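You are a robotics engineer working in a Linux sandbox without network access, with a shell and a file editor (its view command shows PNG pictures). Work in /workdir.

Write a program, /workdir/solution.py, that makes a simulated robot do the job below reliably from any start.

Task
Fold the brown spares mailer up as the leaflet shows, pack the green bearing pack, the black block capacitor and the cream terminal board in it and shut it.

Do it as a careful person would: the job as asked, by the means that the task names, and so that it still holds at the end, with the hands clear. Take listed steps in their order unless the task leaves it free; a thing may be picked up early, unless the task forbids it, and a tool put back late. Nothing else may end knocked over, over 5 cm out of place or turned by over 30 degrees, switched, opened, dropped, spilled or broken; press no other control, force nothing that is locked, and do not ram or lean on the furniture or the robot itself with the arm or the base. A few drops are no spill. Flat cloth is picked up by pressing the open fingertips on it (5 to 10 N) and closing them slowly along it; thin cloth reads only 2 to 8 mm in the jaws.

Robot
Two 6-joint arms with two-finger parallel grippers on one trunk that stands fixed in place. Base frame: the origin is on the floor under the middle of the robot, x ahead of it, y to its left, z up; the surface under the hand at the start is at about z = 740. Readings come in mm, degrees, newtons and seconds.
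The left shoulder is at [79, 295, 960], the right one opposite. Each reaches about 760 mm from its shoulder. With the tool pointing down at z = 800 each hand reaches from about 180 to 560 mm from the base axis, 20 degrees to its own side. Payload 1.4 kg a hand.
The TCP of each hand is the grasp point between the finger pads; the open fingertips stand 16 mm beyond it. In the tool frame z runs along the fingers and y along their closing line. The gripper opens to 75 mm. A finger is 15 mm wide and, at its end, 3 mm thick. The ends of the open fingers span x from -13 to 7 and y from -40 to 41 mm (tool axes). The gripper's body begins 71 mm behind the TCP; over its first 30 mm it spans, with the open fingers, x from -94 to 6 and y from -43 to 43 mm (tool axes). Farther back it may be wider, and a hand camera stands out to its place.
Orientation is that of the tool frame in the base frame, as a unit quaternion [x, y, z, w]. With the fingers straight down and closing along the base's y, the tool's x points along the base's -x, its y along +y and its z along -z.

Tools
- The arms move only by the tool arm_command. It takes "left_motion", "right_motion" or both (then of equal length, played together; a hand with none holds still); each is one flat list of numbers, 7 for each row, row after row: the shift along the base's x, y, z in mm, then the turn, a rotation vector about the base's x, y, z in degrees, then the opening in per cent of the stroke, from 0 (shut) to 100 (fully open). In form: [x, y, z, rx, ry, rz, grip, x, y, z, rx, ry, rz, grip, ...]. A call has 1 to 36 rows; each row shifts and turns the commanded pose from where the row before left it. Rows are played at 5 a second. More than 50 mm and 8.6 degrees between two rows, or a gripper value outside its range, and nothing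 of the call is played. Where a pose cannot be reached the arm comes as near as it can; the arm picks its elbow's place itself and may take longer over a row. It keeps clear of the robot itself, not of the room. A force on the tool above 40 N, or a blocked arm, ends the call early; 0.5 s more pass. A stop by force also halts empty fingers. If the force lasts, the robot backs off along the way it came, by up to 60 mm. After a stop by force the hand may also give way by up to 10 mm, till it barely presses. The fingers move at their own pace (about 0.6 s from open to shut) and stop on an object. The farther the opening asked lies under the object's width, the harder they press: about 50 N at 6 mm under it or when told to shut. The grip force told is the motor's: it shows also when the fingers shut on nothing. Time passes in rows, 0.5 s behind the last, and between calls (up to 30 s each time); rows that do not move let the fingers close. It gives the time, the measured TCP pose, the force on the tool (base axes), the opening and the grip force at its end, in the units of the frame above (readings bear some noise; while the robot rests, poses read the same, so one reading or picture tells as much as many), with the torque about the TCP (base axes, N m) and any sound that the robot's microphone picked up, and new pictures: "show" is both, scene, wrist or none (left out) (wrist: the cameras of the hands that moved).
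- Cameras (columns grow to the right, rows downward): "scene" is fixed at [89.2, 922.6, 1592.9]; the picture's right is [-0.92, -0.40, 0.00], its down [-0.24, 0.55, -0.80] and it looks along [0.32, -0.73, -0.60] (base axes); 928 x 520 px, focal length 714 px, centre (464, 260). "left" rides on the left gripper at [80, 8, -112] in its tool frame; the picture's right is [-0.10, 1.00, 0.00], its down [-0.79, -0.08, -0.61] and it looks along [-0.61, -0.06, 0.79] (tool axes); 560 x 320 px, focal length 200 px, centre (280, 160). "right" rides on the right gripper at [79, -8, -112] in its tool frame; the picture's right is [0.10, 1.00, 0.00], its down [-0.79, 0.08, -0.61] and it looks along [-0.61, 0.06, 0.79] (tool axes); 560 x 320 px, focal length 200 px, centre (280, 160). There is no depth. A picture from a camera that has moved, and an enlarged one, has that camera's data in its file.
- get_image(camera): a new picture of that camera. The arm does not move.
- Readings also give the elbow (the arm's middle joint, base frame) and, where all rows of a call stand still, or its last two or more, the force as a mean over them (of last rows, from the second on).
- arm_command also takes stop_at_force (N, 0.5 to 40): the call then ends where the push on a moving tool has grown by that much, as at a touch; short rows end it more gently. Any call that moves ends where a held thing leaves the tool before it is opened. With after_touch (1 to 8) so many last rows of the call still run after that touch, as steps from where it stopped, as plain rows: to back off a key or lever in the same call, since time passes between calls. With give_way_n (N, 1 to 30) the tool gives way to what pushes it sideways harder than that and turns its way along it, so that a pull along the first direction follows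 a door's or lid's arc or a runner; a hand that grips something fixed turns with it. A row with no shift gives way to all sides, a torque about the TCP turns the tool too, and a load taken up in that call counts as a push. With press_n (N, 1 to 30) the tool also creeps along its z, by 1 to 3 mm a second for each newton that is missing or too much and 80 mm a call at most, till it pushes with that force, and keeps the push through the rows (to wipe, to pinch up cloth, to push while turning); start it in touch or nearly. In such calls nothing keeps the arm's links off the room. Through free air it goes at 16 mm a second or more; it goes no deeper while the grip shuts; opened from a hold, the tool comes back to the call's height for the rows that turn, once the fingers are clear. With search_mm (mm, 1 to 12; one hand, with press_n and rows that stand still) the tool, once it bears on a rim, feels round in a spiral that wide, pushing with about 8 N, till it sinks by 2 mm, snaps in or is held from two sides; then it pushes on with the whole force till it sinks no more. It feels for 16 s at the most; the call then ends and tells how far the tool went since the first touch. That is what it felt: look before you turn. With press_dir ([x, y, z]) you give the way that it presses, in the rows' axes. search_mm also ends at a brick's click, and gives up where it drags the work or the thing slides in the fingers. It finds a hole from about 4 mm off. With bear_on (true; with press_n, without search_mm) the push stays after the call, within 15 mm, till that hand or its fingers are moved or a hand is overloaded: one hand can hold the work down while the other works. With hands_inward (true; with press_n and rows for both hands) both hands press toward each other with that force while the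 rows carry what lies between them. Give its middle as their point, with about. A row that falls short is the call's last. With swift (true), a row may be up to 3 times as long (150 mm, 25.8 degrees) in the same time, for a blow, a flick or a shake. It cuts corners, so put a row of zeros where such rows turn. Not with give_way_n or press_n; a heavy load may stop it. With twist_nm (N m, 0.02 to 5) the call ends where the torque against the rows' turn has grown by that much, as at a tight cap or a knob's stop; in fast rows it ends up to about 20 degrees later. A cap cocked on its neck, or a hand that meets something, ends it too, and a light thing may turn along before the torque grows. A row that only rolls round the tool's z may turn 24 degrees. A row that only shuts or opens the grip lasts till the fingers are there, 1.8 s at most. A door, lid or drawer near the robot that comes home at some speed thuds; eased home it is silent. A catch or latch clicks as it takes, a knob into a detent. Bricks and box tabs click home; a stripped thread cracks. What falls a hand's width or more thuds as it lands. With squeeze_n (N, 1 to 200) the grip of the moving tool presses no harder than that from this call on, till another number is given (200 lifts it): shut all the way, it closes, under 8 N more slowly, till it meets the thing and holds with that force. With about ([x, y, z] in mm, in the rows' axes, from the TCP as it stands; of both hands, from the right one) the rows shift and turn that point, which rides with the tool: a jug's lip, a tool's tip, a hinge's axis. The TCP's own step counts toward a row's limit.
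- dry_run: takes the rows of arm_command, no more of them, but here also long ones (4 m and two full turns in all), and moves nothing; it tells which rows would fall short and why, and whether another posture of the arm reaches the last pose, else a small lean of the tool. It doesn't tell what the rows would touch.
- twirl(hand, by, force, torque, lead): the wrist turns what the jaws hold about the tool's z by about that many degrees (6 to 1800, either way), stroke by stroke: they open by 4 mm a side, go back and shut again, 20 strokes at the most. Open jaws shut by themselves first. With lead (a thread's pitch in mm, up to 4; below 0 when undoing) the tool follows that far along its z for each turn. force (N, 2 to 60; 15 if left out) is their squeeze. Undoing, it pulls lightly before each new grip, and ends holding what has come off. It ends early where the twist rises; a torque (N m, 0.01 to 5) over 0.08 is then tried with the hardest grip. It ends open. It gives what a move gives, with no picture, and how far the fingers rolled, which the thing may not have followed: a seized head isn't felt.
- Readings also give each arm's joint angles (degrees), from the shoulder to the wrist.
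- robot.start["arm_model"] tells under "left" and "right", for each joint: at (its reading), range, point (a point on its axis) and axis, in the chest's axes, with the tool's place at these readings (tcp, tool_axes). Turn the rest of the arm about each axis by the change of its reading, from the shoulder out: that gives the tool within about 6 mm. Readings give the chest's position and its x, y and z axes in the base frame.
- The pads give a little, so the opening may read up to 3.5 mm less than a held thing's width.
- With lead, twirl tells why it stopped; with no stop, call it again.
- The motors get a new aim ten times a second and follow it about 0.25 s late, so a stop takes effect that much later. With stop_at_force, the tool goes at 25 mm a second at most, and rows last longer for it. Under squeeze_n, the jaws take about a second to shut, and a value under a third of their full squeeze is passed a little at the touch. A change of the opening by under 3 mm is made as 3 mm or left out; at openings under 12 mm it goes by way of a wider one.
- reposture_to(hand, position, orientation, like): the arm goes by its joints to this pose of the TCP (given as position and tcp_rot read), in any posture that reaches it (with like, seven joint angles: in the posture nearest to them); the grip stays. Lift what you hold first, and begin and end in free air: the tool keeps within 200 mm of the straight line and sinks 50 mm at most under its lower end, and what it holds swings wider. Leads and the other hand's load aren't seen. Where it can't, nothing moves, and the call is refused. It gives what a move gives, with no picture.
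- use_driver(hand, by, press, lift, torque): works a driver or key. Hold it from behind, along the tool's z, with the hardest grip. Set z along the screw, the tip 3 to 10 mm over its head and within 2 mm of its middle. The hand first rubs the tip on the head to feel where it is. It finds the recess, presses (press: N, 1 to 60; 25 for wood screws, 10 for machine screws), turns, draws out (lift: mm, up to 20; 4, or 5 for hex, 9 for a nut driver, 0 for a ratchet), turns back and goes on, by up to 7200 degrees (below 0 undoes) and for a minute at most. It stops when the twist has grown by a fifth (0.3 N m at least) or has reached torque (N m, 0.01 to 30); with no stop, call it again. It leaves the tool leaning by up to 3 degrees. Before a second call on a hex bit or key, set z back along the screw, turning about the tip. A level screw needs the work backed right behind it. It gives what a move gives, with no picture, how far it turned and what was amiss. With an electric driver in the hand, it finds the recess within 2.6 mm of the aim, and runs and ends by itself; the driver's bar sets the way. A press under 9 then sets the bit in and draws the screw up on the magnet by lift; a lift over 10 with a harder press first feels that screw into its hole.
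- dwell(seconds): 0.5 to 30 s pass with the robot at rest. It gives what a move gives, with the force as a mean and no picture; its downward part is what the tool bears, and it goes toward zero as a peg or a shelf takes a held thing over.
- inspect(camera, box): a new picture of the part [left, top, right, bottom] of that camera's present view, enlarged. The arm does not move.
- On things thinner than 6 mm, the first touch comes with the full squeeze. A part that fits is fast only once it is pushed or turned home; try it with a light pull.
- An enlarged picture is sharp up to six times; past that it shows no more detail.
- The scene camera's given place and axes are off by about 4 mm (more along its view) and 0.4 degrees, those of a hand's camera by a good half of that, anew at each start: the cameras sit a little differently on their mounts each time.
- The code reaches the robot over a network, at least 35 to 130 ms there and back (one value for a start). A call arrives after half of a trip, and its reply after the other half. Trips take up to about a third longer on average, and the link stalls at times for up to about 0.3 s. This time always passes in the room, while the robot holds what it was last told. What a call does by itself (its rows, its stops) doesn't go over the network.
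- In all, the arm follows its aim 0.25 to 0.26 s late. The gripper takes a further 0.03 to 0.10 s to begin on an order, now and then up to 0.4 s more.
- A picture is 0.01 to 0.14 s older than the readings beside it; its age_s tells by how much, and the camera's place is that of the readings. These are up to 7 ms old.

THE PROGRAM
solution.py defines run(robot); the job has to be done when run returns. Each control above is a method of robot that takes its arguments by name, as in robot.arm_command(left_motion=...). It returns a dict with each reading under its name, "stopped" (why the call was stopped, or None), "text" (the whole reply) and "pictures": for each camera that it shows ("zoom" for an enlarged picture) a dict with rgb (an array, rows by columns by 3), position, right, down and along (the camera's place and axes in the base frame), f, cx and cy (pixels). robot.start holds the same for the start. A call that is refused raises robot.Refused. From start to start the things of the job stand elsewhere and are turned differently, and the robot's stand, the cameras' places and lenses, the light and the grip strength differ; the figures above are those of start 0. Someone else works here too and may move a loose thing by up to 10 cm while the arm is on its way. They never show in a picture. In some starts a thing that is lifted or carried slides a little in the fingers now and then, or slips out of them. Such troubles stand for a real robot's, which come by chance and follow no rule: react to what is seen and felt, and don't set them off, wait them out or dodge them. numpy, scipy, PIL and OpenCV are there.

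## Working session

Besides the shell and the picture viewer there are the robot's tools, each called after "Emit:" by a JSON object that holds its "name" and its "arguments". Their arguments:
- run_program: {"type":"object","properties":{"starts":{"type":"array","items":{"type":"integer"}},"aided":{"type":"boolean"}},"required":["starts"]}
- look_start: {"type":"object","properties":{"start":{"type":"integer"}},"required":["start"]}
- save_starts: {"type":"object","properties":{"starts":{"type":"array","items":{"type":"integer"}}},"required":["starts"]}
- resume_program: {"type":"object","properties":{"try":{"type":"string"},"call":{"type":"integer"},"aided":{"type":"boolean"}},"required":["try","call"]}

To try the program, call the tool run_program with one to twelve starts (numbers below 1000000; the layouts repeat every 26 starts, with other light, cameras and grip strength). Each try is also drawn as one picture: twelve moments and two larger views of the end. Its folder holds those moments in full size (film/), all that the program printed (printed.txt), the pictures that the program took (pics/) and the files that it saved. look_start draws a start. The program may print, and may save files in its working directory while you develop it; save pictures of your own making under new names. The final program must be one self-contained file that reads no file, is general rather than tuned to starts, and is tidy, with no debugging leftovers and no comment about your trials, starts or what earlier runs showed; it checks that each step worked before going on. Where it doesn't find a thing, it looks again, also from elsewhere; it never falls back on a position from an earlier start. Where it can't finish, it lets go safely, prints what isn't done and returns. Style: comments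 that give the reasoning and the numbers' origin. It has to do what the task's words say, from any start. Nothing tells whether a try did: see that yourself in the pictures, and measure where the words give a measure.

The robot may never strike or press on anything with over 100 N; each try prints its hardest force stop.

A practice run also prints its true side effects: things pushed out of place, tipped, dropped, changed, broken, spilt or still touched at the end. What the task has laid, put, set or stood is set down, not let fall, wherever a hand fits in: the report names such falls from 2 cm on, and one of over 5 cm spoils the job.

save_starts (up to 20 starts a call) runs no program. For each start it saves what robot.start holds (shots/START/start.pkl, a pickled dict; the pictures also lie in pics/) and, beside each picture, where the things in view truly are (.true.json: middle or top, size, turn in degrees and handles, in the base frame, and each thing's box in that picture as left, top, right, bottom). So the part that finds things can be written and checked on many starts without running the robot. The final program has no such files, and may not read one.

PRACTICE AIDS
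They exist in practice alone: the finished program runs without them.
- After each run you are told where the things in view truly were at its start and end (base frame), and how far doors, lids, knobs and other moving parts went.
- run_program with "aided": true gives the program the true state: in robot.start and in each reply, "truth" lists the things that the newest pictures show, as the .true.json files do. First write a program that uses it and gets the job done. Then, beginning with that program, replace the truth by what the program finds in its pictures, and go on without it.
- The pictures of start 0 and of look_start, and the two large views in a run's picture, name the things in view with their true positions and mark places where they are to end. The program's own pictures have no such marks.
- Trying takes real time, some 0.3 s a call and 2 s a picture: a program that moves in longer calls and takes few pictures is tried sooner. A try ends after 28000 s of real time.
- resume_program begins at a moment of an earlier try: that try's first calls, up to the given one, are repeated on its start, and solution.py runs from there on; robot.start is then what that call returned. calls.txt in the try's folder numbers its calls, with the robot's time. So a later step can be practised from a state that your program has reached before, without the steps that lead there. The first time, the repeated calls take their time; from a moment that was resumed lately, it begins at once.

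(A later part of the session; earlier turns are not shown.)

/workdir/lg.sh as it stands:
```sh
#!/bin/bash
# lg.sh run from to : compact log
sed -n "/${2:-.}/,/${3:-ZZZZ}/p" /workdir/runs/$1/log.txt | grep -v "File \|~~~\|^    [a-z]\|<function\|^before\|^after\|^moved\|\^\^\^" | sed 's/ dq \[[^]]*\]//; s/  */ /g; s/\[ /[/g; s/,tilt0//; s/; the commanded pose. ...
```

```bash
cd /workdir; cat src/d_sight.py
```

```text
# --------------------------------------------------------------------------------------- seeing

EDGE_BIAS = 0.35    # pixels by which bright card seems to stand out over the dark table


class View:
    """A picture, and the place and axes (right, down, along) of the camera that took it.

    `slack` is how far off these may be, in mm and degrees, and `cast` the table's hue in this
    camera. The `hidden` solids, each given by its corners, are blacked out.
    """

    def __init__(self, picture, position, axes, slack, cast=None, hidden=()):
        self.position, self.axes, self.slack = np.array(position, float), axes, slack
        self.f, self.middle = picture["f"], np.array([picture["cx"], picture["cy"]])
        rgb = cv2.GaussianBlur(picture["rgb"].astype(np.float32), (0, 0), 0.7) + 4
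        self.size = np.array(rgb.shape[1::-1])
        self.shown = np.ones(rgb.shape[:2], np.float32)
        for solid in hidden:
            if self.local(solid)[:, 2].min() > 10:
                cv2.fillConvexPoly(self.shown, cv2.convexHull(np.int32(self.project(solid))), 0)
        self.light = rgb.mean(2) * self.shown
        self.tint = rgb @ np.float32([1.25, -0.5, -0.5])
        hue = -np.diff(np.log(cv2.GaussianBlur(rgb, (0, 0), 1)), axis=2)
        if cast is None:
            # The greenest of what lies before the robot is the table. Its sheen pales that hue by
            # up to 0.15, so the card, which is matt, then puts the cast right.
            pixels = self.project(table_grid(10, (350, 620), (-370, 370)))
            hues = self.read(hue, pixels)[self.read(self.shown, pixels) > 0.9]
            cast = np.median(hues[hues[:, 0] < np.percentile(hues[:, 0], 10) + 0.12], axis=0)
            card = hues[np.linalg.norm(hues - cast - BROWN[0], axis=1) < 0.18]
            cast = np.float32(np.median(card, axis=0) - BROWN[0]) if len(card) > 30 else cast
        self.cast, self.hue = cast, hue - cast
        self.card, self.table = self.like(*BROWN), self.like(*BARE)
        self.coarse = cv2.resize(self.card - np.maximum(self.table, 0.3 * (self.shown - self.card)), None,
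                                 fx=0.25, fy=0.25, interpolation=cv2.INTER_AREA)

    def like(self, hue, spread):
        """From 1 for pixels of that hue to 0 for those farther from it than the spread."""
        distance = np.linalg.norm((self.hue - np.float32(hue)) / np.float32(spread), axis=2)
        return np.clip(3 - 3 * distance, 0, 1) * self.shown

    def local(self, points):
        return (points - self.position) @ self.axes

    def project(self, points):
        local = self.local(points)
        return self.middle + self.f * local[..., :2] / np.maximum(local[..., 2:], 1)

    def rays(self, pixels):
        flat = (pixels - self.middle) / self.f
        return flat @ self.axes[:, :2].T + self.axes[:, 2]

    def read(self, image, pixels):
        """The image's values between its pixels, and 0 outside it."""
        places = np.float32(pixels - 0.5).reshape(len(pixels), -1, 2)
        values = cv2.remap(image, places, None, cv2.INTER_LINEAR)
        return values.reshape(pixels.shape[:-1] + image.shape[2:])


def table_grid(step, xs=(100, 800), ys=(-560, 600), z=TABLE):
    """Points on a level plane: rows go with x and columns with y."""
    x, y = np.meshgrid(np.arange(*xs, step), np.arange(*ys, step), indexing="ij")
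    return np.dstack([x, y, np.full(x.shape, z)])


NAMES = list(PANELS)
PIVOTS, CREASES = (np.array([panel[i] for panel in PANELS.values()]) for i in (1, 2))


def lineage(name):
    return [name] + lineage(PANELS[name][0]) if name else []


def die_cut_samples():
    """A map of the flat die-cut, a pixel to the mm, that holds each panel's number plus one, and
    points every 6 mm round each panel with their outline's direction and their panel's number."""
    sheet, points = np.zeros((600, 600), np.uint8), []
    for number, (*_, outline) in enumerate(PANELS.values()):
        cv2.fillPoly(sheet, [np.int32(np.round(16 * (outline[:, :2] + 299.5)))], number + 1, shift=4)
        for a, b in zip(outline, np.roll(outline, -1, 0)):
            count = int(np.linalg.norm(b - a) / 6)
            points += [(*(a + (b - a) * (i + 0.5) / count), *unit(b - a), number) for i in range(count)]
    points = np.array(points)
    tabs = (np.abs(points[:, 0]) == INNER_END) & (np.abs(np.abs(points[:, 1]) - 30) < 13)
    return sheet, points[~tabs, :3], points[~tabs, 3:6], points[~tabs, 6].astype(int)


SHEET, RIM_POINTS, RIM_WAYS, RIM_PANELS = die_cut_samples()
MOVED_BY = np.array([[crease in lineage(name) for crease in NAMES] for name in NAMES])


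def depths(axes, origins, view, pixels):
    """For each panel and pixel, the depth at which the pixel's ray meets it, or infinity."""
    eye = np.einsum("pij,pi->pj", axes, view.position - origins)[:, None]
    rays = view.rays(pixels) @ axes
    depth = -eye[..., 2] / np.where(rays[..., 2] == 0, 1e-9, rays[..., 2])
    cell = np.clip(eye[..., :2] + depth[..., None] * rays[..., :2] + 300, 0, 599).astype(int)
    met = SHEET[cell[..., 1], cell[..., 0]] == np.arange(1, len(NAMES) + 1)[:, None]
    return np.where(met & (depth > 0), depth, np.inf)


class Edges:
    """The edges of the mailer that a view should show. Cut edges of the card are dark, so what
    shows is the outline of the face that is turned to the camera."""

    def __init__(self, box, view):
        axes, origins = box.placed()
        facing = np.sign(((view.position - origins) * axes[:, :, 2]).sum(1))
        normals = axes[:, :, 2] * facing[:, None]
        own = RIM_PANELS
        points = np.einsum("pij,pj->pi", axes[own], RIM_POINTS) + origins[own] + normals[own] * CARD / 2
        pixels, depth = view.project(points), view.local(points)[:, 2]
        way = view.project(points + np.einsum("pij,pj->pi", axes[own], RIM_WAYS)) - pixels
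        length = np.linalg.norm(way, axis=1) + 1e-9
        outward = way[:, ::-1] * [-1, 1] * (facing[own] / length)[:, None]
        scale = view.f / np.maximum(depth, 1)
        before = depths(axes, origins, view, pixels - outward * scale[:, None])
        beyond = depths(axes, origins, view, pixels + outward * 4 * scale[:, None])
        before[own, np.arange(len(own))] = np.inf
        free = np.isinf(beyond.min(0))
        behind = beyond.argmin(0)
        flush = (~free & ((normals[behind] * normals[own]).sum(1) > cos(25))
                 & (((points - origins[behind]) * normals[behind]).sum(1) < 4))
        shown = ((before.min(0) > depth) & ~flush & (depth > 40) & (length > 0.3 * scale)
                 & (view.read(view.shown, pixels + 4 * outward) > 0.9))
        self.view, self.panels, self.points = view, own[shown], points[shown]
        self.pixels, self.outward, self.free = pixels[shown], outward[shown], free[shown]
        self.scale = scale[shown]

    def evidence(self, reach):
        """Offsets across each edge, in pixels, and how much the picture there looks like it, from
        0 to 1. Against the table the tint drops by a quarter of the brightness or more; against
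        other card only the shade changes."""
        step = max(0.5, reach / 12)
        lag = int(np.ceil(1.2 / step))
        offsets = np.arange(-int(reach / step) - 2 * lag, int(reach / step) + 2 * lag + 1) * step
        pixels = self.pixels[:, None] + self.outward[:, None] * offsets[:, None]
        tint, light, card = (self.view.read(image, pixels)
                             for image in (self.view.tint, self.view.light, self.view.card))
        inner, outer = slice(lag, -3 * lag), slice(3 * lag, -lag)
        level = np.maximum(light[:, inner], light[:, outer]) + 8
        strength = (tint[:, inner] - tint[:, outer]) / level * (light[:, outer] > 1)
        shade = np.abs(light[:, inner] - light[:, outer]) / level * card[:, 4 * lag:]
        strength = np.where(self.free[:, None], strength, np.maximum(strength, 1.2 * shade))
        return offsets[2 * lag:-2 * lag], np.clip(strength, 0, 1) * card[:, :-4 * lag] ** 0.3

    def matches(self, reach):
        """The offset at which each edge shows, and whether it does."""
        offsets, strength = self.evidence(reach)
        best = np.argmax(strength * np.exp(-0.5 * (offsets / reach) ** 2), axis=1)
        best, each = np.clip(best, 1, len(offsets) - 2), np.arange(len(strength))
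        a, b, c = (strength[each, best + i] for i in (-1, 0, 1))
        peak = np.clip(0.5 * (a - c) / np.minimum(a - 2 * b + c, -1e-6), -1, 1)
        return offsets[best] + peak * (offsets[1] - offsets[0]), b > 0.08


def fit(box, views, place, creases, reaches=(12, 8, 6, 4, 3, 2, 2)):
    """Move the model and the cameras till the model's edges lie on those in the pictures.

    `place` (mm, degrees) and `creases` (degrees, by name) say how far each may be expected to
    move. Edges are sought within the `reaches`, in mm. The result is the share
    of each view's edges that were found, and the covariance of all that was fitted.
    """
    slack = np.r_[place[0], place[0], place[1], [creases.get(name, 1e-3) for name in NAMES],
                  np.ravel([[*np.repeat(view.slack, 3), 0.4] for view in views])]
    moved, first = np.zeros(len(slack)), 3 + len(NAMES)
    for reach in reaches:
        axes, origins = box.placed()
        pivots = np.einsum("pij,pj->pi", axes, PIVOTS) + origins
        lines = np.einsum("pij,pj->pi", axes, CREASES)
        rows, misses, widths, shares = [], [], [], []
        for number, view in enumerate(views):
            edges = Edges(box, view)
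            if not len(edges.points):
                shares.append(0)
                continue
            pixels = max(1.5, reach * np.median(edges.scale))
            offset, found = edges.matches(pixels)
            local = view.local(edges.points)
            slope = np.c_[edges.outward, -(edges.outward * local[:, :2]).sum(1) / local[:, 2]]
            world = slope @ view.axes.T
            row = np.zeros((len(local), len(slack)))
            row[:, :2] = world[:, :2]
            row[:, 2] = np.radians(np.cross(edges.points - origins[0], world)[:, 2])
            row[:, 3:first] = MOVED_BY[edges.panels] * np.radians(
                (np.cross(lines, edges.points[:, None] - pivots) * world[:, None]).sum(2))
            row[:, first + 7 * number:][:, :7] = np.c_[-slope, np.radians(np.cross(slope, local)),
                                                       edges.free / edges.scale]
            rows.append(row[found])
            offset -= edges.free * (EDGE_BIAS + moved[first + 7 * number + 6])
            misses.append((offset / edges.scale)[found])
            widths.append((0.4 * pixels / edges.scale)[found])
            shares.append((found & (np.abs(offset) < 0.6 * pixels))[edges.free].sum())
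        if not rows:
            return shares, np.diag(slack ** 2)
        rows, misses, widths = np.vstack(rows), np.concatenate(misses), np.concatenate(widths)
        step = np.zeros(len(slack))
        for _ in range(4):
            # Neighbouring points err alike, so each counts as if twice as uncertain.
            weights = 1 / (2 * widths) ** 2 / (1 + ((misses - rows @ step) / widths) ** 2) ** 2
            normal = (rows.T * weights) @ rows + np.diag(slack ** -2.0)
            step = np.linalg.solve(normal, (rows.T * weights) @ misses - moved / slack ** 2)
        moved += step
        box.centre, box.yaw = box.centre + step[:2], box.yaw + step[2]
        box.angles = {name: box.angles[name] + change for name, change in zip(NAMES, step[3:])}
        for view, change in zip(views, step[first:].reshape(-1, 7)):
            view.position = view.position + view.axes @ change[:3]
            view.axes = view.axes @ spin(change[3:6])
    return shares, np.linalg.inv(normal)


def cover(box, views):
    """How much card, less table, the views show within the model's silhouette, in square mm."""
    outlines = [outline @ axes.T + origin for axes, origin, (*_, outline) in zip(*box.placed(), PANELS.values())]
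    ends, total = np.cumsum([len(outline) for outline in outlines])[:-1], 0
    for view in views:
        mask = np.zeros(view.coarse.shape, np.uint8)
        for outline in np.split(np.int32(4 * view.project(np.vstack(outlines)) - 8), ends):
            cv2.fillPoly(mask, [outline], 1, shift=4)
        total += (view.coarse * mask).sum() * (4 * np.linalg.norm(view.position - [*box.centre, TABLE]) / view.f) ** 2
    return total


def agreement(box, views):
    """How well the model fits. Each point of an edge counts from -0.3, if nothing shows within 4 mm
    of it, to 0.7; card that the silhouette covers counts the same for 6 x 5 mm."""
    total = cover(box, views) / 45
    for view in views:
        edges = Edges(box, view)
        if len(edges.points):
            reach = max(2, 4 * np.median(edges.scale))
            offsets, strength = edges.evidence(reach)
            total += (np.minimum(strength / 0.3, 1) * np.exp(-(offsets / reach) ** 2)).max(1).sum()
            total -= 0.3 * len(strength)
    return total


def locate(box, views, loose):
    """The mailer near a guess: slide the model onto the card, try the loose creases at all angles,
    then fit every edge. Gives its agreement, the share of its outline that was found, and itself."""
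    for step in (32, 16, 8, 4):
        moves = np.vstack([[0, 0, 0], np.eye(3), -np.eye(3)]) * [step, step, step / 2]
        for _ in range(6):
            box, last = max((box.but({}, move) for move in moves), key=lambda box: cover(box, views)), box
            if box.yaw == last.yaw and (box.centre == last.centre).all():
                break
    views = [copy.copy(view) for view in views]
    slack = {name: 6 if name in loose else 2 for name in NAMES[1:]}
    fit(box, views, (8, 3), slack, (12, 8, 5))
    for name in loose:
        trials = [box] + [box.but({name: angle}) for angle in range(-30, 135, 6)]
        box = trials[np.argmax([agreement(trial, views) + 5 * (trial is box) for trial in trials])]
    found, _ = fit(box, views, (4, 2), slack, (8, 6, 4, 3, 2, 2))
    return agreement(box, views), sum(found) / max(sum(Edges(box, view).free.sum() for view in views), 99), box


def flat_candidates(views, count=3):
    """The likeliest places of the flat blank: card where it would lie, table all round it."""
    step = 6
    grid = table_grid(step, (-50, 950), (-620, 620), TABLE + CARD)
    evidence = sum(view.read(view.card - view.table, view.project(grid)) for view in views)
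    inside = cv2.resize(np.float32(SHEET > 0), None, fx=1 / step, fy=1 / step, interpolation=cv2.INTER_AREA)
    template = 2 * inside - cv2.dilate(inside, np.ones((7, 7)))
    middle, found = (len(inside) - 1) / 2, []
    for yaw in range(0, 360, 4):
        turned = cv2.warpAffine(template, cv2.getRotationMatrix2D((middle, middle), -yaw, 1), template.shape)
        _, score, _, (column, row) = cv2.minMaxLoc(cv2.matchTemplate(evidence, turned.T.copy(), cv2.TM_CCORR))
        found.append((score, yaw, grid[row, column, :2] + middle * step))
    best = []
    for _, yaw, centre in sorted(found, key=lambda candidate: -candidate[0]):
        if all(abs(wrap(yaw - box.yaw)) > 20 for box in best):
            best.append(Mailer(centre, wrap(yaw)))
    return best[:count]


def part_evidence(part, view, grid, step):
    """On a level grid: 1 where the view shows the part's hues, with the gaps that print and brass
    leave in them closed up, and -1 where it shows card or table."""
    pixels = view.project(grid)
    own = view.read(np.max([view.like(*hue) for hue in part.hues], axis=0), pixels)
    own = cv2.morphologyEx(own, cv2.MORPH_CLOSE, disc(part.gaps / step / 2))
    return own - view.read(np.maximum(view.card, view.table), pixels) * (1 - own)


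def disc(radius):
    return cv2.getStructuringElement(cv2.MORPH_ELLIPSE, (2 * round(radius) + 1,) * 2)


def part_candidates(part, views, count=3):
    """The likeliest places of a part: blobs of its hue and size, as many views agree."""
    step = 4
    grid = table_grid(step, z=TABLE + 12)
    radius = step * np.hypot(*np.mgrid[-13:14, -13:14])
    inside, ring = np.float32(radius < 18), np.float32((radius > 40) & (radius < 52))
    votes = 0
    for view in views:
        evidence = part_evidence(part, view, grid, step)
        votes += (np.maximum(cv2.filter2D(evidence, -1, inside / inside.sum()), 0)
                  * np.maximum(cv2.filter2D(-evidence, -1, ring / ring.sum()), 0) ** 2)
    found = []
    for _ in range(count):
        column, row = cv2.minMaxLoc(votes)[3]
        found.append(grid[row, column, :2])
        cv2.circle(votes, (column, row), 12, 0, -1)
    return found


def slopes(image):
    """An image's steepest slope in any channel, as a complex number with its direction doubled, so
    that a step up and a step down along the same line are alike."""
    slope = np.atleast_3d(cv2.Sobel(image, -1, 1, 0) + 1j * cv2.Sobel(image, -1, 0, 1)) / 8
    slope = (slope ** 2).sum(2)
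    return slope / np.sqrt(np.abs(slope) + 1e-9)


def part_template(part, view, place, yaw, level, half=56):
    """What the part would give at that place, on a level grid: its hues and the lines round its
    silhouette and its top."""
    inside, top = np.zeros((2, 2 * half + 1, 2 * half + 1), np.float32)
    for solid in part.solids:
        rays = solid @ turn(Z, yaw).T + place - view.position
        flat = (view.position + rays * (level - view.position[2]) / rays[:, 2:] - place)[:, 1::-1] + half
        cv2.fillConvexPoly(inside, cv2.convexHull(np.int32(16 * flat)), 1, shift=4)
        cv2.fillConvexPoly(top, cv2.convexHull(np.int32(16 * flat[1::2])), 1, shift=4)
    lines = slopes(cv2.GaussianBlur(np.dstack([inside, top]), (0, 0), 1))
    lines /= np.abs(lines).sum()
    inside = cv2.dilate(inside, disc(part.bleed * np.linalg.norm(view.position - place) / view.f))
    ring = cv2.dilate(inside, disc(6)) - inside
    return np.float32(np.dstack([(inside / inside.sum() - ring / ring.sum()) / 2, lines.real, lines.imag]))


def match_part(part, views, guess, floor, reach=20, half=56):
    """Lay the part, as each camera would see it, on the pictures near a guess. Gives the score (up
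    to 1 for its hues and 1 for its edges), the centre and the yaw. Of many views the four nearest
    that show the part's hues there are used; the better half of them makes the score."""
    place, level = np.r_[np.round(guess), floor], floor + 10
    yaws, scores = np.arange(0, part.period, 3), []
    grid = table_grid(1, *(place[:2, None] + [-half - reach, half + reach + 1]), level)
    for view in sorted(views, key=lambda view: np.linalg.norm(view.position - place)):
        evidence = part_evidence(part, view, grid, 1)
        if len(scores) == 4 or np.mean(evidence[half:-half, half:-half] > 0.5) < 0.2:
            continue
        pixels = view.project(grid)
        lines = slopes(np.dstack([np.log(view.read(view.light, pixels) + 4), view.read(view.hue, pixels)]))
        # A step by a fifth counts fully; it is spread over 3 mm, or over 3 pixels where these are larger.
        full = 0.2 / 3 / max(1, np.linalg.norm(view.position - place) / view.f)
        lines /= np.maximum(np.abs(lines), full)
        seen = np.float32(np.dstack([evidence, lines.real, lines.imag]))
        scores.append([cv2.matchTemplate(seen, part_template(part, view, place, yaw, level), cv2.TM_CCORR)
                       for yaw in yaws])
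    if not scores:
        return 0, guess, 0
    total = (np.maximum(scores, 0) ** 2).sum(0)
    best = np.unravel_index(total.argmax(), total.shape)
    each = np.sort([score[best[0]][best[1:]] for score in scores])
    return each[len(each) // 2:].mean(), place[:2] + best[1:] - reach, yaws[best[0]]


class Table:
    """The table's front edge, and how much room each place has to the things that stay on it."""
    STEP = 5

    def __init__(self, views, box, parts):
        self.grid = table_grid(self.STEP)
        self.places = self.grid[..., 0] + 1j * self.grid[..., 1]
        votes = 0
        for view in views:
            rays = view.position - self.grid
            steep = rays[..., 2] > 0.45 * np.linalg.norm(rays, axis=2)      # flat rays land far off
            votes += steep & (view.read(view.table, view.project(self.grid)) > 0.7)
        bare = votes >= 2
        columns = bare.any(0) & (np.abs(self.places[0].imag) < 420)
        self.edge = np.percentile(self.places[bare.argmax(0), 0].real[columns], 25)
        free = bare | (self.places.real < self.edge + 15) | (self.distance(self.under(box)) < 15)
        for part in parts:
            free |= np.abs(self.places - complex(*part.centre)) < 55
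        free = cv2.morphologyEx(np.uint8(free), cv2.MORPH_CLOSE, disc(1))
        self.room = self.distance(free == 0)

    def distance(self, taken):
        return self.STEP * cv2.distanceTransform(np.uint8(~taken), cv2.DIST_L2, 5)

    def under(self, box):
        """The places that the flat blank covers."""
        return on_sheet((self.places - complex(*box.centre)) / heading(box.yaw))

    def at(self, values, places):
        cells = (places - self.places[0, 0]) / self.STEP
        return values[np.clip(np.round(cells.real), 0, values.shape[0] - 1).astype(int),
                      np.clip(np.round(cells.imag), 0, values.shape[1] - 1).astype(int)]


def on_sheet(places):
    return SHEET[tuple(np.clip(part + 300, 0, 599).astype(int) for part in (places.imag, places.real))] > 0
```

```bash
cd /workdir; cat mock/sim.py mock/go.py mock/view.py; cat tmp/sub.py; ls t
```

```text
# my own rough physics stand-in (development only): checks paths for reach, collisions and jams
import mujoco,numpy as np,pickle,cv2,sys
from scipy.spatial.transform import Rotation as Rot
from scipy.spatial import ConvexHull
exec(open('/workdir/exp/base.py').read().split('class Rig')[0]); exec(open('/workdir/exp/kin.py').read())
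CAL18={'left':([0.15,1.34,-0.84,-4.78,1.45,-2.22],[-22.5,-1.44,5.5]),'right':([-0.84,-0.01,0.63,1.57,0.31,0.26],[5.5,4.16,0.71])}
S=lambda v:' '.join('%.6g'%x for x in np.ravel(v))
def box(x0,x1,y0,y1): return [(x0,y0),(x1,y0),(x1,y1),(x0,y1)]
def panels():
    P={'base':(None,None,None,0,[box(-79.2,79.2,-56.5,56.5)]+[box(s*79.2,s*84,a,b) for s in(1,-1) for a,b in((-56.5,-41.4),(-17.8,17.8),(41.4,56.5))]+[box(s*84,s*88.4,-56.5,56.5) for s in(1,-1)]),
       'front wall':('base',(0,-56.5),(-1,0),170,[box(-85,85,-114.3,-56.5)]),'back wall':('base',(0,56.5),(1,0),170,[box(-85,85,56.5,114.5)]),
       'lid':('back wall',(0,114.5),(1,0),154,[box(-77,77,114.5,224)]),'tuck':('lid',(0,224),(1,0),145,[[(-72.3,224),(72.3,224),(72.3,254),(65.9,269.6),(50.3,276),(-50.3,276),(-65.9,269.6),(-72.3,254)]])}
    for s,n in((1,'right '),(-1,'left ')):
        m=lambda L,t=1:[(s*x,t*y) for x,y in L]
        ear=[(85,60),(133.3,60),(137.3,64),(137.3,96.4),(112.5,110.4),(85,112.4)]
        P[n+'front ear']=('front wall',(s*85,-80),(0,-s),52,[m(ear,-1)]); P[n+'back ear']=('back wall',(s*85,80),(0,-s),52,[m(ear)])
        P[n+'outer wall']=('base',(s*88.4,0),(0,-s),116,[m(box(88.4,146.3,-57.9,57.9))]); P[n+'wall top']=(n+'outer wall',(s*146.3,0),(0,-s),106,[m(box(146.3,153.1,-54,54))])
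        P[n+'inner wall']=(n+'wall top',(s*153.1,0),(0,-s),108,[m([(153.1,-54),(209,-50.8),(209,50.8),(153.1,54)])]+[m([(209,19),(212,21),(212,38.5),(209,40.5)],t) for t in(1,-1)])
        P[n+'lid wing']=('lid',(s*77,170),(0,-s),100,[m([(77,117.3),(85,118.8),(93,122.5),(101,128.5),(109,138),(125.8,163.5),(125.8,200.5),(77,217.5)])])
    return P
SEC=[(16,-8,2.5),(-15,-32,7),(-43,-61,19),(-53,-95,23),(-64,-95,24)]
class Refused(Exception): pass
class Mock:
    Refused=Refused
    def __init__(s,blank=(400,0,-90),edge=335,items=(),cal=CAL18,start=18,K=1.1,mu=.85,angles={},mt=.9,rigid=False):
        R={'front wall':89.5,'back wall':89,**{a+b:v for a in('left ','right ') for b,v in(('front ear',89.5),('back ear',89.5),('outer wall',89.6),('wall top',86),('inner wall',94))}} if rigid else {}; angles=R|angles
        st=pickle.load(open(f'/workdir/shots/{start}/start.pkl','rb')); s.cal=cal; s.edge=edge; s.K={h:Kin(st,h) for h in cal}; s.P=panels(); s.V={}; A=[]
        def mesh(name,V,ex,mass=0):
            V=np.array(V,float)/1000; s.V[name]=V; A.append(f'<mesh name="{name}" vertex="{S(V)}"/>'); return f'<geom name="{name}" type="mesh" mesh="{name}" mass="{mass}" {ex}/>'
        def blk(x,y,z): return [(a,b,c) for a in x for b in y for c in z]
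        def cyl(a,b,r):
            a,b=np.array(a,float),np.array(b,float); Q=tool(b-a,[.3,.9,.1]); return [e+r*(Q[:,0]*np.cos(t)+Q[:,1]*np.sin(t)) for e in(a,b) for t in np.arange(10)*np.pi/5]
        X=mesh('table',blk((edge,1000),(-800,800),(715,740)),f'friction="{mt}" contype="1" conaffinity="30"')
        X+=mesh('stand',blk((-60,170),(-450,450),(800,870)),'contype="32" conaffinity="14"')
        def panel(n):
            par,pv,ax,L,G=s.P[n]; x=f'<body name="{n}"'+(f' pos="{S([blank[0]/1e3,blank[1]/1e3,.7415])}" euler="0 0 {blank[2]}"><freejoint name="base"/>' if not par else f'><joint name="{n}" pos="{S([pv[0]/1e3,pv[1]/1e3,0])}" axis="{S([*ax,0])}" range="-100 172" stiffness="{K*L/1e3}" damping="{L*4e-5}" armature="2e-5"/>')
            for i,g in enumerate(G): x+=mesh(f'{n}#{i}',[(a,b,z) for a,b in g for z in(-1.5,1.5)],'friction=".5" contype="2" conaffinity="31"',ConvexHull(g).volume*5e-7)
            return x+''.join(panel(c) for c in s.P if s.P[c][0]==n)+'</body>'
        X+=panel('base'); s.items=[]
        for n,sz,(x,y,yaw) in items:
            s.items.append((n,sz)); X+=f'<body name="{n}" pos="{S([x/1e3,y/1e3,.743+sz[2]/2e3])}" euler="0 0 {yaw}"><freejoint/>'+mesh(n,blk(*[(-v/2,v/2) for v in sz]),'friction=".6" contype="16" conaffinity="31"',.05)+'</body>'
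        act=''
        for h,bit in(('left',4),('right',8)):
            k=s.K[h]; ex=f'friction="{mu}" contype="{bit}" conaffinity="{31-bit}"'; T=lambda V:[k.p0+k.R0@v for v in np.array(V,float)]; pt=k.pt; w=k.p0+k.R0@[-44.5,0,-166]
            geo=[[],[cyl(pt[1],pt[2],32)],[cyl(pt[2],pt[3],30)],[cyl(pt[3]-k.ax[3]*38,pt[3]+k.ax[3]*38,34),cyl(pt[3]+(pt[4]-w),pt[4],25),cyl(w+unit(pt[4]-w)*32,w+unit(pt[4]-w)*95,30)],[cyl(w+k.R0[:,2]*20,w-k.R0[:,2]*28,30)],
                 [T(blk((-97,4),(-40,40),(-88,-64))),T(cyl((-44.5,0,-88),(-44.5,0,-145),29)),T(blk((-17,72),(-5,5),(-126,-116))),T([(83+a,b,-118+c) for a,c in((16,0),(-16,0),(0,16),(0,-16)) for b in(-20,20)])]]
            for j in range(6):
                X+=f'<body name="{h}{j}" gravcomp="1"'+(f' pos="{S(np.array(cal[h][1])/1e3)}"' if j==0 else '')+f'><inertial pos="{S(pt[min(j+1,5)]/1e3)}" mass=".3" diaginertia=".001 .001 .001"/><joint name="{h}{j}" pos="{S(pt[j]/1e3)}" axis="{S(k.ax[j])}" damping="{[9,9,7,1.2,1,.8][j]}" armature=".02" frictionloss="{[.42,1.9,1.05,.15,.13,.12][j]}" solimpfriction=".999 .9999 .001" solreffriction=".004 1"/>'
                X+=''.join(mesh(f'{h} {["","upper","fore","wrist","motor","body"][j]}#{i}' if j<5 else f'{h} {["body","motor5","stalk","camera"][i]}',g,ex) for i,g in enumerate(geo[j]))
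                act+=f'<position joint="{h}{j}" kp="{[80,80,80,10,10,10][j]}"/>'
            for f in(1,-1):
                X+=f'<body gravcomp="1"><inertial pos="{S(k.p0/1e3)}" mass=".03" diaginertia="1e-5 1e-5 1e-5"/><joint name="{h}f{f}" type="slide" axis="{S(k.R0[:,1]*f)}" range="0 .0375" armature="1" damping="150"/>'
                for i in range(4): X+=mesh(f'{h} {"tip" if i==0 else "finger"}#{f}{i}',T([(x,f*y,z) for z,xb,t in SEC[i:i+2] for x in(5,xb) for y in(0,t)]),ex)
                X+='</body>'
            X+='</body>'*6; act+=f'<position joint="{h}f1" kp="30000" forcerange="-100 100"/>'
        ex=''.join(f'<exclude body1="{a} outer wall" body2="{b} wall"/>' for a in('left','right') for b in('front','back'))
        eq=''.join(f'<joint joint1="{h}f1" joint2="{h}f-1" solref=".004 1"/>' for h in cal)+''.join(f'<joint joint1="{n}" polycoef="{np.radians(v)} 0 0 0 0" solref=".004 1" solimp=".99 .999 .001"/>' for n,v in R.items())
        s.m=m=mujoco.MjModel.from_xml_string(f'<mujoco><option timestep=".002" integrator="implicitfast" cone="elliptic" impratio="20"/><default><geom solref=".004 1" solimp=".99 .999 .001"/></default><asset>{"".join(A)}</asset><worldbody>{X}</worldbody><equality>{eq}</equality><actuator>{act}</actuator></mujoco>')
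        s.d=d=mujoco.MjData(m); s.H=[n for n in s.P if n!='base']; s.hq=np.array([m.joint(n).qposadr[0] for n in s.H]); s.aq={h:m.joint(h+'0').qposadr[0] for h in cal}
        s.hj=np.array([m.joint(n).id for n in s.H]); s.M=np.array([s.P[n][3]*K/1e3 for n in s.H]); s.rest=np.array([angles.get(n,0.) for n in s.H],float); s.hi=s.rest/.57+12; s.lo=s.rest-12; s.crept=s.rest*.1; d.qpos[s.hq]=np.radians(s.rest)
        s.qc={h:s.K[h].q0.copy() for h in cal}; s.cmd={h:s.K[h].fk(s.qc[h]) for h in cal}; s.g={h:75. for h in cal}; s.gs=dict(s.g); s.sq={h:50 for h in cal}
        for h in cal: d.qpos[s.aq[h]:s.aq[h]+6]=np.radians(cal[h][0]); d.qpos[s.aq[h]+6:s.aq[h]+8]=.0375
        s.trace=None; s.film=[]; s.hits={}; s.n=0; s.run(.3,s.qc); s.start=dict(st)|s.read()
    def run(s,T,q1):
        m,d=s.m,s.d; q0=dict(s.qc); n=int(round(T/.02)); f=np.zeros(6)
        for i in range(1,n+1):
            for a,h in enumerate(('left','right')):
                d.ctrl[7*a:7*a+6]=np.radians(q0[h]+(q1[h]-q0[h])*i/n+s.cal[h][0]-s.K[h].q0+[0,.25,-.05,.15,0,0])
                s.gs[h]+=np.clip(s.g[h]-s.gs[h],-2.5,2.5); d.ctrl[7*a+6]=(s.gs[h]-(3 if s.gs[h]==0 else 0))/2e3; m.actuator_forcerange[7*a+6]=[-2*min(50,s.sq[h]),100]
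            t=np.degrees(d.qpos[s.hq]); up=np.maximum(0,t-s.hi); dn=np.maximum(0,s.lo-t); cr=np.where(np.abs(t-s.rest)>12,np.maximum(0,.2*np.abs(t-s.rest)-s.crept),0)*.02/7; s.crept+=cr
            s.rest+=.57*(up-dn)+np.sign(t-s.rest)*cr; s.hi+=up-dn; s.lo=np.where(dn>0,s.lo-dn,np.where(up+cr>0,np.minimum(s.rest-12,t),s.lo)); m.qpos_spring[s.hq]=np.radians(s.rest); m.jnt_stiffness[s.hj]=s.M*(1+s.hi/1000)/np.radians(np.maximum(np.maximum(18,7+.43*s.hi),np.abs(t-s.rest)))
            mujoco.mj_step(m,d,10)
            if i%2==0:
                F={}
                for c in range(d.ncon):
                    a,b=sorted(m.geom(int(g)).name.split('#')[0] for g in d.contact[c].geom)
                    if any(x.split()[-1] in('tip','finger','body','motor','motor5','stalk','camera','wrist','fore','upper') for x in(a,b)): mujoco.mj_contactForce(m,d,c,f); F[a,b]=F.get((a,b),0)+f[0]
                for k,v in F.items(): s.hits[k]=max(s.hits.get(k,0),v)
        if s.trace=='lid':
            o=[]
            for c in range(d.ncon):
                N=[m.geom(int(g)).name.split('#')[0] for g in d.contact[c].geom]
                if 'table' in N or not any(n in('lid','tuck','left lid wing','right lid wing') for n in N): continue
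                n=[n for n in N if n in('lid','tuck','left lid wing','right lid wing')][0]; b=d.body(n); B=b.xmat.reshape(3,3); mujoco.mj_contactForce(m,d,c,f); Fw=d.contact[c].frame.reshape(3,3).T@f[:3]*(1 if N[1]==n else -1)
                if f[0]>.05: o.append(f"{n}/{[x for x in N if x!=n][0]} at {B.T@(d.contact[c].pos-b.xpos)*1e3} F {B.T@Fw}")
            print('    f%d'%len(s.film),'lid %.0f tuck %.0f gap %.1f'%(*(np.degrees(d.qpos[m.joint(n).qposadr[0]]) for n in('lid','tuck')),d.qpos[s.aq['right']+6]*2e3),*o)
        elif s.trace:
            h=s.trace; a=s.aq[h]; p,R=s.K[h].fk(np.degrees(d.qpos[a:a+6])+s.K[h].q0); b=d.body('base'); B=b.xmat.reshape(3,3)
            print('    f%d'%len(s.film),B.T@(p+R[:,2]*16+s.cal[h][1]-b.xpos*1e3)+[0,0,1.5],' '.join(f'{a}/{b} {v:.0f}' for (a,b),v in F.items()).replace('right ','R').replace('left ','L'))
        s.qc=dict(q1); s.film.append((s.n,d.qpos.copy()))
    def read(s):
        d=s.d; r={'t':d.time,'stopped':None,'text':'t: 0'}
        for h in s.K:
            a=s.aq[h]; q=np.degrees(d.qpos[a:a+6])+s.K[h].q0-s.cal[h][0]; p,R=s.K[h].fk(q)
            r|={h+'_position':p.round(1),h+'_tcp_rot':Rot.from_matrix(R).as_quat(),h+'_joint angles':np.insert(q,2,0).round(1),h+'_finger_gap':round(d.qpos[a+6]*2e3,1),h+'_wrist_force':np.zeros(3),h+'_grip_force':abs(d.actuator_force[6+7*(h=='right')])/2}
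        def body(n): b=d.body(n); R=b.xmat.reshape(3,3); return {'centre':b.xpos*1e3,'yaw':np.degrees(np.arctan2(R[1,0],R[0,0])),'tilt':np.degrees(np.arccos(min(1,R[2,2])))}
        r['truth']=[{'name':'brown spares mailer'}|body('base')]+[{'name':'brown spares mailer '+n,'now':np.degrees(d.qpos[i])} for n,i in zip(s.H,s.hq)]+[{'name':n,'size':sz}|body(n) for n,sz in s.items]
        return r
    def arm_command(s,left_motion=None,right_motion=None,squeeze_n=None,**k):
        M={h:np.reshape(v,(-1,7)) for h,v in(('left',left_motion),('right',right_motion)) if v is not None}; s.n+=1
        for h,v in M.items():
            if len(v)>36 or np.linalg.norm(v[:,:3],axis=1).max()>50 or np.linalg.norm(v[:,3:6],axis=1).max()>8.6: raise Refused('row too long')
            if squeeze_n: s.sq[h]=squeeze_n
        for i in range(len(next(iter(M.values())))):
            q=dict(s.qc)
            for h,v in M.items():
                s.cmd[h]=(s.cmd[h][0]+v[i,:3],rv(v[i,3:6])@s.cmd[h][1]); q[h],e=s.K[h].ik(*s.cmd[h],q[h]); s.g[h]=v[i,6]*.75
                if e>1: print('MOCK: row short',h,e)
            s.run(.2,q)
        s.run(.5,s.qc); return s.read()
    def dwell(s,seconds): s.n+=1; s.run(seconds,s.qc); return s.read()
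    def get_image(s,**k): s.n+=1; return s.read()
    def report(s):
        o=', '.join(f"{a}/{b} {v:.0f}".replace('right ','R').replace('left ','L') for (a,b),v in sorted(s.hits.items()) if v>.25); s.hits={}; return o
    def draw(s,qpos,eye,at,W=400,H=300,f=620):
        d=mujoco.MjData(s.m); d.qpos[:]=qpos; mujoco.mj_kinematics(s.m,d); al=unit(np.subtract(at,eye)); rt=unit(np.cross(al,[0,0,1.])); C=np.c_[rt,np.cross(al,rt),al]
        im=np.full((H,W,3),200,'u1'); Z=np.zeros((H,W),'f4'); uu,vv=np.meshgrid((np.arange(W)-W/2)/f,(np.arange(H)-H/2)/f)
        for n,V in s.V.items():
            b=s.m.geom(n).bodyid[0]; X=((V@d.xmat[b].reshape(3,3).T+d.xpos[b])*1e3)
            if n=='table': X[:,1]=np.clip(X[:,1],at[1]-300,at[1]+300); X[:,0]=np.clip(X[:,0],0,at[0]+300)
            X=(X-eye)@C
            if X[:,2].min()<40 or any(w in n for w in('upper','fore','wrist','motor','stand')): continue
            col=np.array((90,110,60) if n=='table' else (110,160,210) if n.split('#')[0] in s.P else (170,110,110) if n[:5]=='left ' else (120,120,170) if n[:5]=='right' else (60,220,60)); h=ConvexHull(X); uv=X[:,:2]/X[:,2:]*f+[W/2,H/2]
            for t,e in zip(h.simplices,h.equations):
                if e[3]<=0: continue
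                k=np.zeros((H,W),'u1'); cv2.fillConvexPoly(k,np.round(uv[t]*16).astype('i4'),1,8,4); k=np.nonzero(k); z=np.minimum(-(e[0]*uu[k]+e[1]*vv[k]+e[2])/e[3],1/X[t,2].min()); w=z>Z[k]; k=(k[0][w],k[1][w]); Z[k]=z[w]; im[k]=col*(.7+.4*(e[:3]@unit([-.4,-.7,-.5])))
        return im
    def sheet(s,idx,eye,at,name='/workdir/tmp/m.png',cols=3):
        I=[cv2.putText(s.draw(s.film[i][1],np.array(eye,float),at),f'{i} c{s.film[i][0]}',(3,14),0,.5,(0,0,0)) for i in idx]; I+=[I[0]*0]*(-len(I)%cols)
        cv2.imwrite(name,np.vstack([np.hstack(I[i:i+cols]) for i in range(0,len(I),cols)]))
# go.py "Mock args" [film indices] [eye] : run solution.py on my mock
import sys,time,traceback
exec(open('/workdir/mock/sim.py').read())
G={}; exec(compile(open(sys.argv[2] if len(sys.argv)>2 else '/workdir/solution.py').read(),'solution.py','exec'),G)
m=eval('Mock('+sys.argv[1]+')'); t=time.time()
try: G['run'](m)
except Exception: print(''.join(traceback.format_exc().splitlines(True)[-7:]))
print('wall %.0f s, film %d'%(time.time()-t,len(m.film))); pickle.dump(m.film,open('/workdir/tmp/film.pkl','wb')); open('/workdir/tmp/args','w').write(sys.argv[1])
# view.py "indices" "eye offset" 
import sys
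exec(open('/workdir/mock/sim.py').read())
m=eval('Mock('+open('/workdir/tmp/args').read()+')'); m.film=pickle.load(open('/workdir/tmp/film.pkl','rb')); idx=list(eval(sys.argv[1]))
at=m.film[idx[0]][1][:3]*1e3+[0,0,50]; m.sheet(idx,at+(eval(sys.argv[2]) if len(sys.argv)>2 else (-450,-300,380)),at,cols=min(3,len(idx)))
def sub(p,pairs):
    p='/workdir/src/'+p; s=open(p).read()
    for a,b in pairs:
        if isinstance(a,tuple): i=s.index(a[0]); j=s.index(a[1],i) if a[1] else len(s); s=s[:i]+b+s[j:]
        else:
            assert s.count(a)==1,(p,a,s.count(a)); s=s.replace(a,b)
    open(p,'w').write(s)
a.py
b.py
c.py
```

```bash
cd /workdir; ./lg.sh 055_start9 'CHECKPOINT placed' 'CHECKPOINT s2' | head -120
```

```text
CHECKPOINT placed call 62
lean 0 landed 5.2 0.8
slid 3 -5.5 1.1
gap 74.1 miss [1.3 -0.4 1.6]
[rolled] c69 t189 box(351,8,-87) FW16  r tip [43.8 -61.9 19.2] miss [1.2 -1.5 3.7] F [-0.4 -1.1 -15. ] gap 62.4
[look FW] c74 t195 box(351,8,-87)   share 0.99 (354,7,-87) FW15 | d(2.4,-0.6,-0.2) 
CHECKPOINT prised call 74
lean 25 landed 7.3 -0.8
slid 4 -6.6 -0.5
gap 72.5 miss [6.1 -1.3 4.9]
[rolled] c85 t216 box(349,3,-89) LLW18  l tip [71.9 169.3 13.5] miss [2.5 4.7 9. ] F [1.7 -0.2 -13.2] gap 50.2
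[look LLW] c90 t222 box(349,3,-89)   share 0.99 (351,3,-89) LLW16 | d(1.7,0.1,0.0) 
felt -1.4421439089365835
[under] c99 t236 box(349,3,-89) LLW37  l tip [93.6 153.8 5.5] miss [-1.6 2.2 0.9] F [-2.5 0.8 -0.3] gap 0.0
[lifted] c100 t238 box(349,3,-89) BW46 LLW47 lid5  l tip [96.5 107.1 79.8] miss [-4.5 -12.4 9. ] F [1.3 -6.5 2.4] gap 0.0
[flat] c104 t246 box(349,2,-90) BW136 LBE-3 LLW22 lid-12 RBE-3  l tip [67.4 27.4 36.4] miss [-1.4 -0.7 -2. ] F [-0.6 -6.1 -7.3] gap 0.0
[look BW] c109 t262 box(349,2,-90) LBE-5 lid-0 RBE-1  share 0.96 (352,2,-90) BW78 lid-0 LLW22 RLW0 | d(2.7,0.3,-0.0) BW-59 LBE+5
CHECKPOINT back call 109
[look ] c116 t277 box(407,3,-94) BW79 LBE2  share 0.94 (410,3,-94) | d(2.7,0.8,0.1) FW-3 BW-11
[look ] c119 t277 box(407,3,-94)   share 0.91 (410,4,-94) | d(2.5,1.0,0.1) FW-4 BW-10
felt 0.36462894800703216
[under] c127 t289 box(407,3,-94) BW67  r tip [38.3 -112.4 6.2] miss [1.7 0.4 -2. ] F [-0.1 1.2 -2.3] gap 0.0
[flat] c129 t294 box(407,3,-94) FW145 LFE-21 RFE-21  r tip [45.7 -20.3 31.5] miss [-5.7 0.2 -1.4] F [-2.6 6.6 -9.3] gap 0.0
[look FW] c134 t310 box(408,3,-94) FW147 LFE-13 RFE-13  share 0.83 (411,3,-94) FW87 | d(2.3,0.9,0.2) FW-60 tuck+3 RFE+12 LFE+13
CHECKPOINT walls call 134
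== walls done, cpu 14
[flat] c138 t321 box(408,3,-94) BW71 FW87 RBE149  r tip [53.6 36.1 24.4] miss [0.4 -2.9 -4.4] F [-1.1 1.1 -0.6] gap 0.0
[flat] c144 t335 box(408,3,-94) BW67 FW79 RBE88 RFE148  r tip [54.5 -33.6 21.7] miss [-0.6 0.4 -1.7] F [-2.3 0.4 -0.2] gap 0.0
lean 20 landed 6.1 0.9
slid 3 -1.6 1.0
gap 74.1 miss [3.2 3.5 2. ]
[rolled] c155 t361 box(408,3,-94) BW75 RBE100 RFE103 RIW32 RWT13  r tip [166.3 -12.5 22.5] miss [-5.5 2.6 2.9] F [-0.2 -0.4 -13.6] gap 57.5
[look RFE RBE RIW] c160 t370 box(408,3,-94) BW78 FW78 RBE88 RFE85 RIW10 RWT0  share 0.80 (410,4,-94) RFE85 RBE90 RIW11 | d(1.3,1.2,0.2) FW+4 RBE+3 LFE+12
[flat] c165 t386 box(408,3,-94) BW72 LBE148  l tip [50.7 34.3 23.4] miss [3.2 -1.1 -3.4] F [1.2 0.1 -0.6] gap 0.0
[flat] c169 t399 box(408,3,-94) LBE87 LFE151  l tip [54.2 -35. 23.2] miss [-0.3 1.8 -3.2] F [-1.9 1. 0.1] gap 0.0
lean 20 landed 6.9 -0.2
slid 2 -2.0 0.4
gap 73.8 miss [3.4 -1.7 2.7]
[rolled] c179 t424 box(408,3,-94) BW80 LBE102 LFE115 LIW6 LWT2  l tip [159.7 -15.1 19.4] miss [0.7 5.1 6. ] F [1. 0.2 -13.8] gap 58.0
[look LFE LBE LIW] c186 t441 box(408,4,-94) LBE87 LFE86  share 0.91 (410,3,-94) LFE84 LBE87 LIW9 | d(2.0,-0.3,0.3) FW+11 lid-3 RBE+3 LIW+3
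CHECKPOINT ears call 186
felt -0.6265036855241437
[under] c195 t456 box(409,4,-94) FW87 LIW11 LOW3 LWT6  l tip [192.8 -16.9 5.7] miss [2.2 2.9 -0.5] F [-1.1 -0.1 -0.4] gap 0.0
[propped] c200 t469 box(403,3,-97,tilt2) BW84 LBE90 LFE90 LIW22 LOW90 LWT68  l tip [71.9 -20.6 46. ] miss [-2.1 6.9 4.3] F [0.8 -0.6 -1.3] gap 63.2
[rolled] c201 t472 box(403,2,-96,tilt2) LIW66 LWT93  l tip [79. -19.9 25.7] miss [1.1 6. 3.7] F [0.7 1. -3.8] gap 33.0
 !! 202 stopped in row 5 (left hand): the held thing left the tool
[pinched] c204 t475 box(402,10,-95) BW85 LIW110 LWT70  l tip [91.2 -23.4 23.7] miss [-6.2 9.4 4.3] F [-0.7 1.6 -5.7] gap 9.1
[down -7] c205 t477 box(402,10,-96) LIW102 LWT79  l tip [92.6 -24. 21.9] miss [-5.6 10. 5.5] F [1.6 -0.4 -3.8] gap 12.0
 !! 206 heard: click, click
[down -14] c206 t478 box(402,10,-96) LIW100 LWT80  l tip [94. -23.8 21.6] miss [-5.2 9.8 5.6] F [1.2 -0.8 -1.1] gap 16.1
[look LOW LWT LIW] c212 t486 box(400,13,-94) BW87  share 0.91 (402,13,-94) LOW90 LWT82 LIW98 | d(1.5,0.2,0.1) LFE-6 LBE-3
CHECKPOINT s1 call 212
felt 0.54878944368039
[under] c220 t502 box(401,14,-95) RIW14 ROW2 RWT3  r tip [193.1 -17.8 7.8] miss [1.9 3.8 -1.3] F [-1.9 0.8 -1.1] gap 0.0
[propped] c221 t510 box(401,14,-95) lid-19 RBE90 RFE90 RIW31 ROW90 RWT58  r tip [72.8 -18.2 47.1] miss [-2.9 4.2 3. ] F [-1.5 1.1 -4.1] gap 63.2
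[rolled] c222 t512 box(401,16,-95) RIW60 RWT99  r tip [76.3 -17.9 24.8] miss [3.8 3.9 4.6] F [1.1 -0.4 -0.8] gap 32.8
[pinched] c224 t514 box(396,6,-93) RIW101 RWT71  r tip [90. -18.8 24.8] miss [-5. 4.8 3.2] F [0.1 -0.3 -1.7] gap 14.3
 !! 225 heard: click, click
[down -7] c225 t516 box(398,7,-93) RWT80  r tip [93. -20.1 22.5] miss [-6.1 6.1 4.9] F [1.9 -2.2 0. ] gap 11.2
[look ROW RWT RIW] c231 t523 box(395,6,-94) BW89 FW89 RIW99  share 0.82 (400,5,-94) ROW90 RWT81 RIW97 | d(4.4,-0.1,0.4) BW-5 lid+7 RFE-5 LFE-7 LBE-3 LWT+3
CHECKPOINT s2 call 231
```

```bash
cd /workdir; for s in 11 5 0; do echo "=== $s"; ./lg.sh 055_start$s 'CHECKPOINT prised' 'ZZZ' | head -42 | cut -c1-200; done
```

```text
=== 11

CHECKPOINT prised call 92
lean 35 landed 6.8 -0.9
slid 3 -6.0 -0.3
 !! 99 stopped in row 6 (left hand): the arm was blocked (hand on something outside)
TROUBLE Stopped('stopped in row 6 (left hand): the arm was blocked (hand on something outside)
[look LLW] c105 t240 box(412,-6,-90)   share 0.92 (411,-5,-90) LLW-1 | d(-1.3,0.5,-0.3) 
RETRY ['left lid wing']
lean 35 landed 5.3 -1.1
slid 3 -3.7 -0.7
 !! 111 stopped in row 6 (left hand): the arm was blocked (hand on something outside)
TROUBLE Stopped('stopped in row 6 (left hand): the arm was blocked (hand on something outside)
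[look LLW] c117 t260 box(411,-8,-91)   share 0.92 (410,-7,-91) LLW-1 | d(-1.0,0.6,0.0) 
RETRY ['left lid wing']
lean 35 landed 6.3 -1.1
slid 3 -3.6 -0.8
 !! 123 stopped in row 7 (left hand): the arm was blocked (hand on something outside)
TROUBLE Stopped('stopped in row 7 (left hand): the arm was blocked (hand on something outside)
[look LLW] c129 t280 box(410,-9,-92)   share 0.92 (410,-9,-92) LLW-1 | d(-0.4,-0.2,0.3) 
RETRY ['left lid wing']
lean 40 landed 8.0 -1.2
slid 3 -2.2 -0.7
 !! 137 stopped in row 7 (left hand): the arm was blocked (hand on something outside)
TROUBLE Stopped('stopped in row 7 (left hand): the arm was blocked (hand on something outside)
[look LLW] c143 t302 box(407,-11,-92)   share 0.94 (407,-10,-92) LLW-0 | d(0.1,0.2,-0.0) 
RETRY ['left lid wing']
Traceback (most recent call last):
<run_path>.Stuck: the left lid wing did not stay folded

[failed] c146 t302 box(407,-11,-92)   r tip [207.1 -94.3 281.2] miss [0. -0. -0.1] F [-0. 0. -0.1] gap 75.0
=== 5

CHECKPOINT prised call 74
lean 35 landed 6.4 0.9
slid 4 -1.9 1.0
 !! 83 stopped in row 4 (right hand): the arm was blocked (hand on something outside)
TROUBLE Stopped('stopped in row 4 (right hand): the arm was blocked (hand on something outside)
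[look RLW] c89 t230 box(400,2,-93)   share 0.96 (399,2,-93) RLW1 | d(-0.2,-0.4,0.3) 
RETRY ['right lid wing']
lean 40 landed 7.3 0.7
slid 7 -6.4 0.9
 !! 102 stopped in row 6 (right hand): the arm was blocked (hand on something outside)
TROUBLE Stopped('stopped in row 6 (right hand): the arm was blocked (hand on something outside)
[look RLW] c108 t254 box(398,6,-92)   share 0.96 (397,6,-92) RLW-0 | d(-0.1,-0.2,0.4) 
RETRY ['right lid wing']
lean 40 landed 6.5 0.5
slid 5 -2.2 0.9
 !! 118 stopped in row 7 (right hand): the arm was blocked (hand on something outside)
TROUBLE Stopped('stopped in row 7 (right hand): the arm was blocked (hand on something outside)
[look RLW] c124 t277 box(397,7,-92)   share 0.96 (397,6,-92) RLW-0 | d(0.1,-1.5,0.4) 
RETRY ['right lid wing']
lean 40 landed 5.4 0.5
slid 6 -2.3 0.8
 !! 135 stopped in row 7 (right hand): the arm was blocked (hand on something outside)
TROUBLE Stopped('stopped in row 7 (right hand): the arm was blocked (hand on something outside)
[look RLW] c141 t301 box(397,7,-92)   share 0.96 (396,6,-92) RLW0 | d(-0.1,-1.2,0.3) 
RETRY ['right lid wing']
Traceback (most recent call last):
<run_path>.Stuck: the right lid wing did not stay folded

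[failed] c144 t301 box(397,7,-92)   r tip [237.7 -104.1 284.4] miss [-5.4 9.4 5.5] F [-0.6 -3.3 12.3] gap 74.9
=== 0

CHECKPOINT prised call 110
lean 35 landed 7.7 0.4
slid 3 -4.2 0.7
gap 74.1 miss [5.4 -3.5 3.5]
[rolled] c120 t269 box(395,-10,-87) LLW36  l tip [87.2 156.4 0.3] miss [-10.4 17.6 23. ] F [0.7 1.3 -12.6] gap 61.5
[look LLW] c125 t276 box(395,-10,-87) LLW18  share 0.96 (395,-9,-87) LLW16 | d(0.2,0.4,-0.1) 
felt -0.5114743157440502
[under] c133 t290 box(395,-10,-87) LLW36  l tip [94.5 153.5 5.3] miss [-2.5 2.1 1.1] F [-2.6 0.5 -0.7] gap 0.0
[lifted] c134 t292 box(395,-10,-87) LLW20  l tip [88.9 93.4 94.2] miss [3.1 1.3 -5.5] F [0.8 -1.3 0.4] gap 0.0
[flat] c135 t297 box(395,-10,-87)   l tip [69.2 8.3 18.4] miss [-3.2 18.5 16.2] F [-0.5 0. -0.6] gap 0.0
[look BW] c140 t313 box(395,-10,-87)   share 0.95 (395,-10,-87) BW1 lid-1 LLW18 RLW-0 | d(0.1,-0.0,-0.2) 
RETRY ['back wall']
lean 35 landed 5.8 0.9
slid 3 -3.9 1.0
 !! 147 stopped in row 6 (right hand): the arm was blocked (hand on something outside)
TROUBLE Stopped('stopped in row 6 (right hand): the arm was blocked (hand on something outside)
[look RLW] c153 t338 box(394,-8,-86)   share 0.97 (393,-7,-87) RLW-0 | d(-0.6,0.4,-0.6) 
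RETRY ['right lid wing']
lean 35 landed 6.4 0.6
slid 4 -4.7 0.7
 !! 162 stopped in row 6 (right hand): the arm was blocked (hand on something outside)
TROUBLE Stopped('stopped in row 6 (right hand): the arm was blocked (hand on something outside)
[look RLW] c168 t360 box(392,-6,-86)   share 0.97 (392,-6,-86) RLW-0 | d(0.0,0.1,0.1) 
RETRY ['right lid wing']
lean 40 landed 7.2 0.4
slid 4 -4.9 0.6
 !! 177 stopped in row 7 (right hand): the arm was blocked (hand on something outside)
TROUBLE Stopped('stopped in row 7 (right hand): the arm was blocked (hand on something outside)
[look RLW] c183 t383 box(391,-4,-85)   share 0.97 (390,-3,-85) RLW-0 | d(-0.5,0.4,-0.3) 
RETRY ['right lid wing']
lean 40 landed 6.1 0.2
slid 5 -2.3 0.6
 !! 193 stopped in row 7 (right hand): the arm was blocked (hand on something outside)
TROUBLE Stopped('stopped in row 7 (right hand): the arm was blocked (hand on something outside)
[look RLW] c199 t406 box(388,-3,-85)   share 0.98 (388,-3,-85) RLW0 | d(0.6,0.2,-0.1) 
RETRY ['right lid wing']
Traceback (most recent call last):
<run_path>.Stuck: the right lid wing did not stay folded

[failed] c202 t406 box(388,-3,-85)   r tip [206.5 -125.3 288.8] miss [-5.1 13.1 4.8] F [-0.5 -2.9 11.9] gap 74.6
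```

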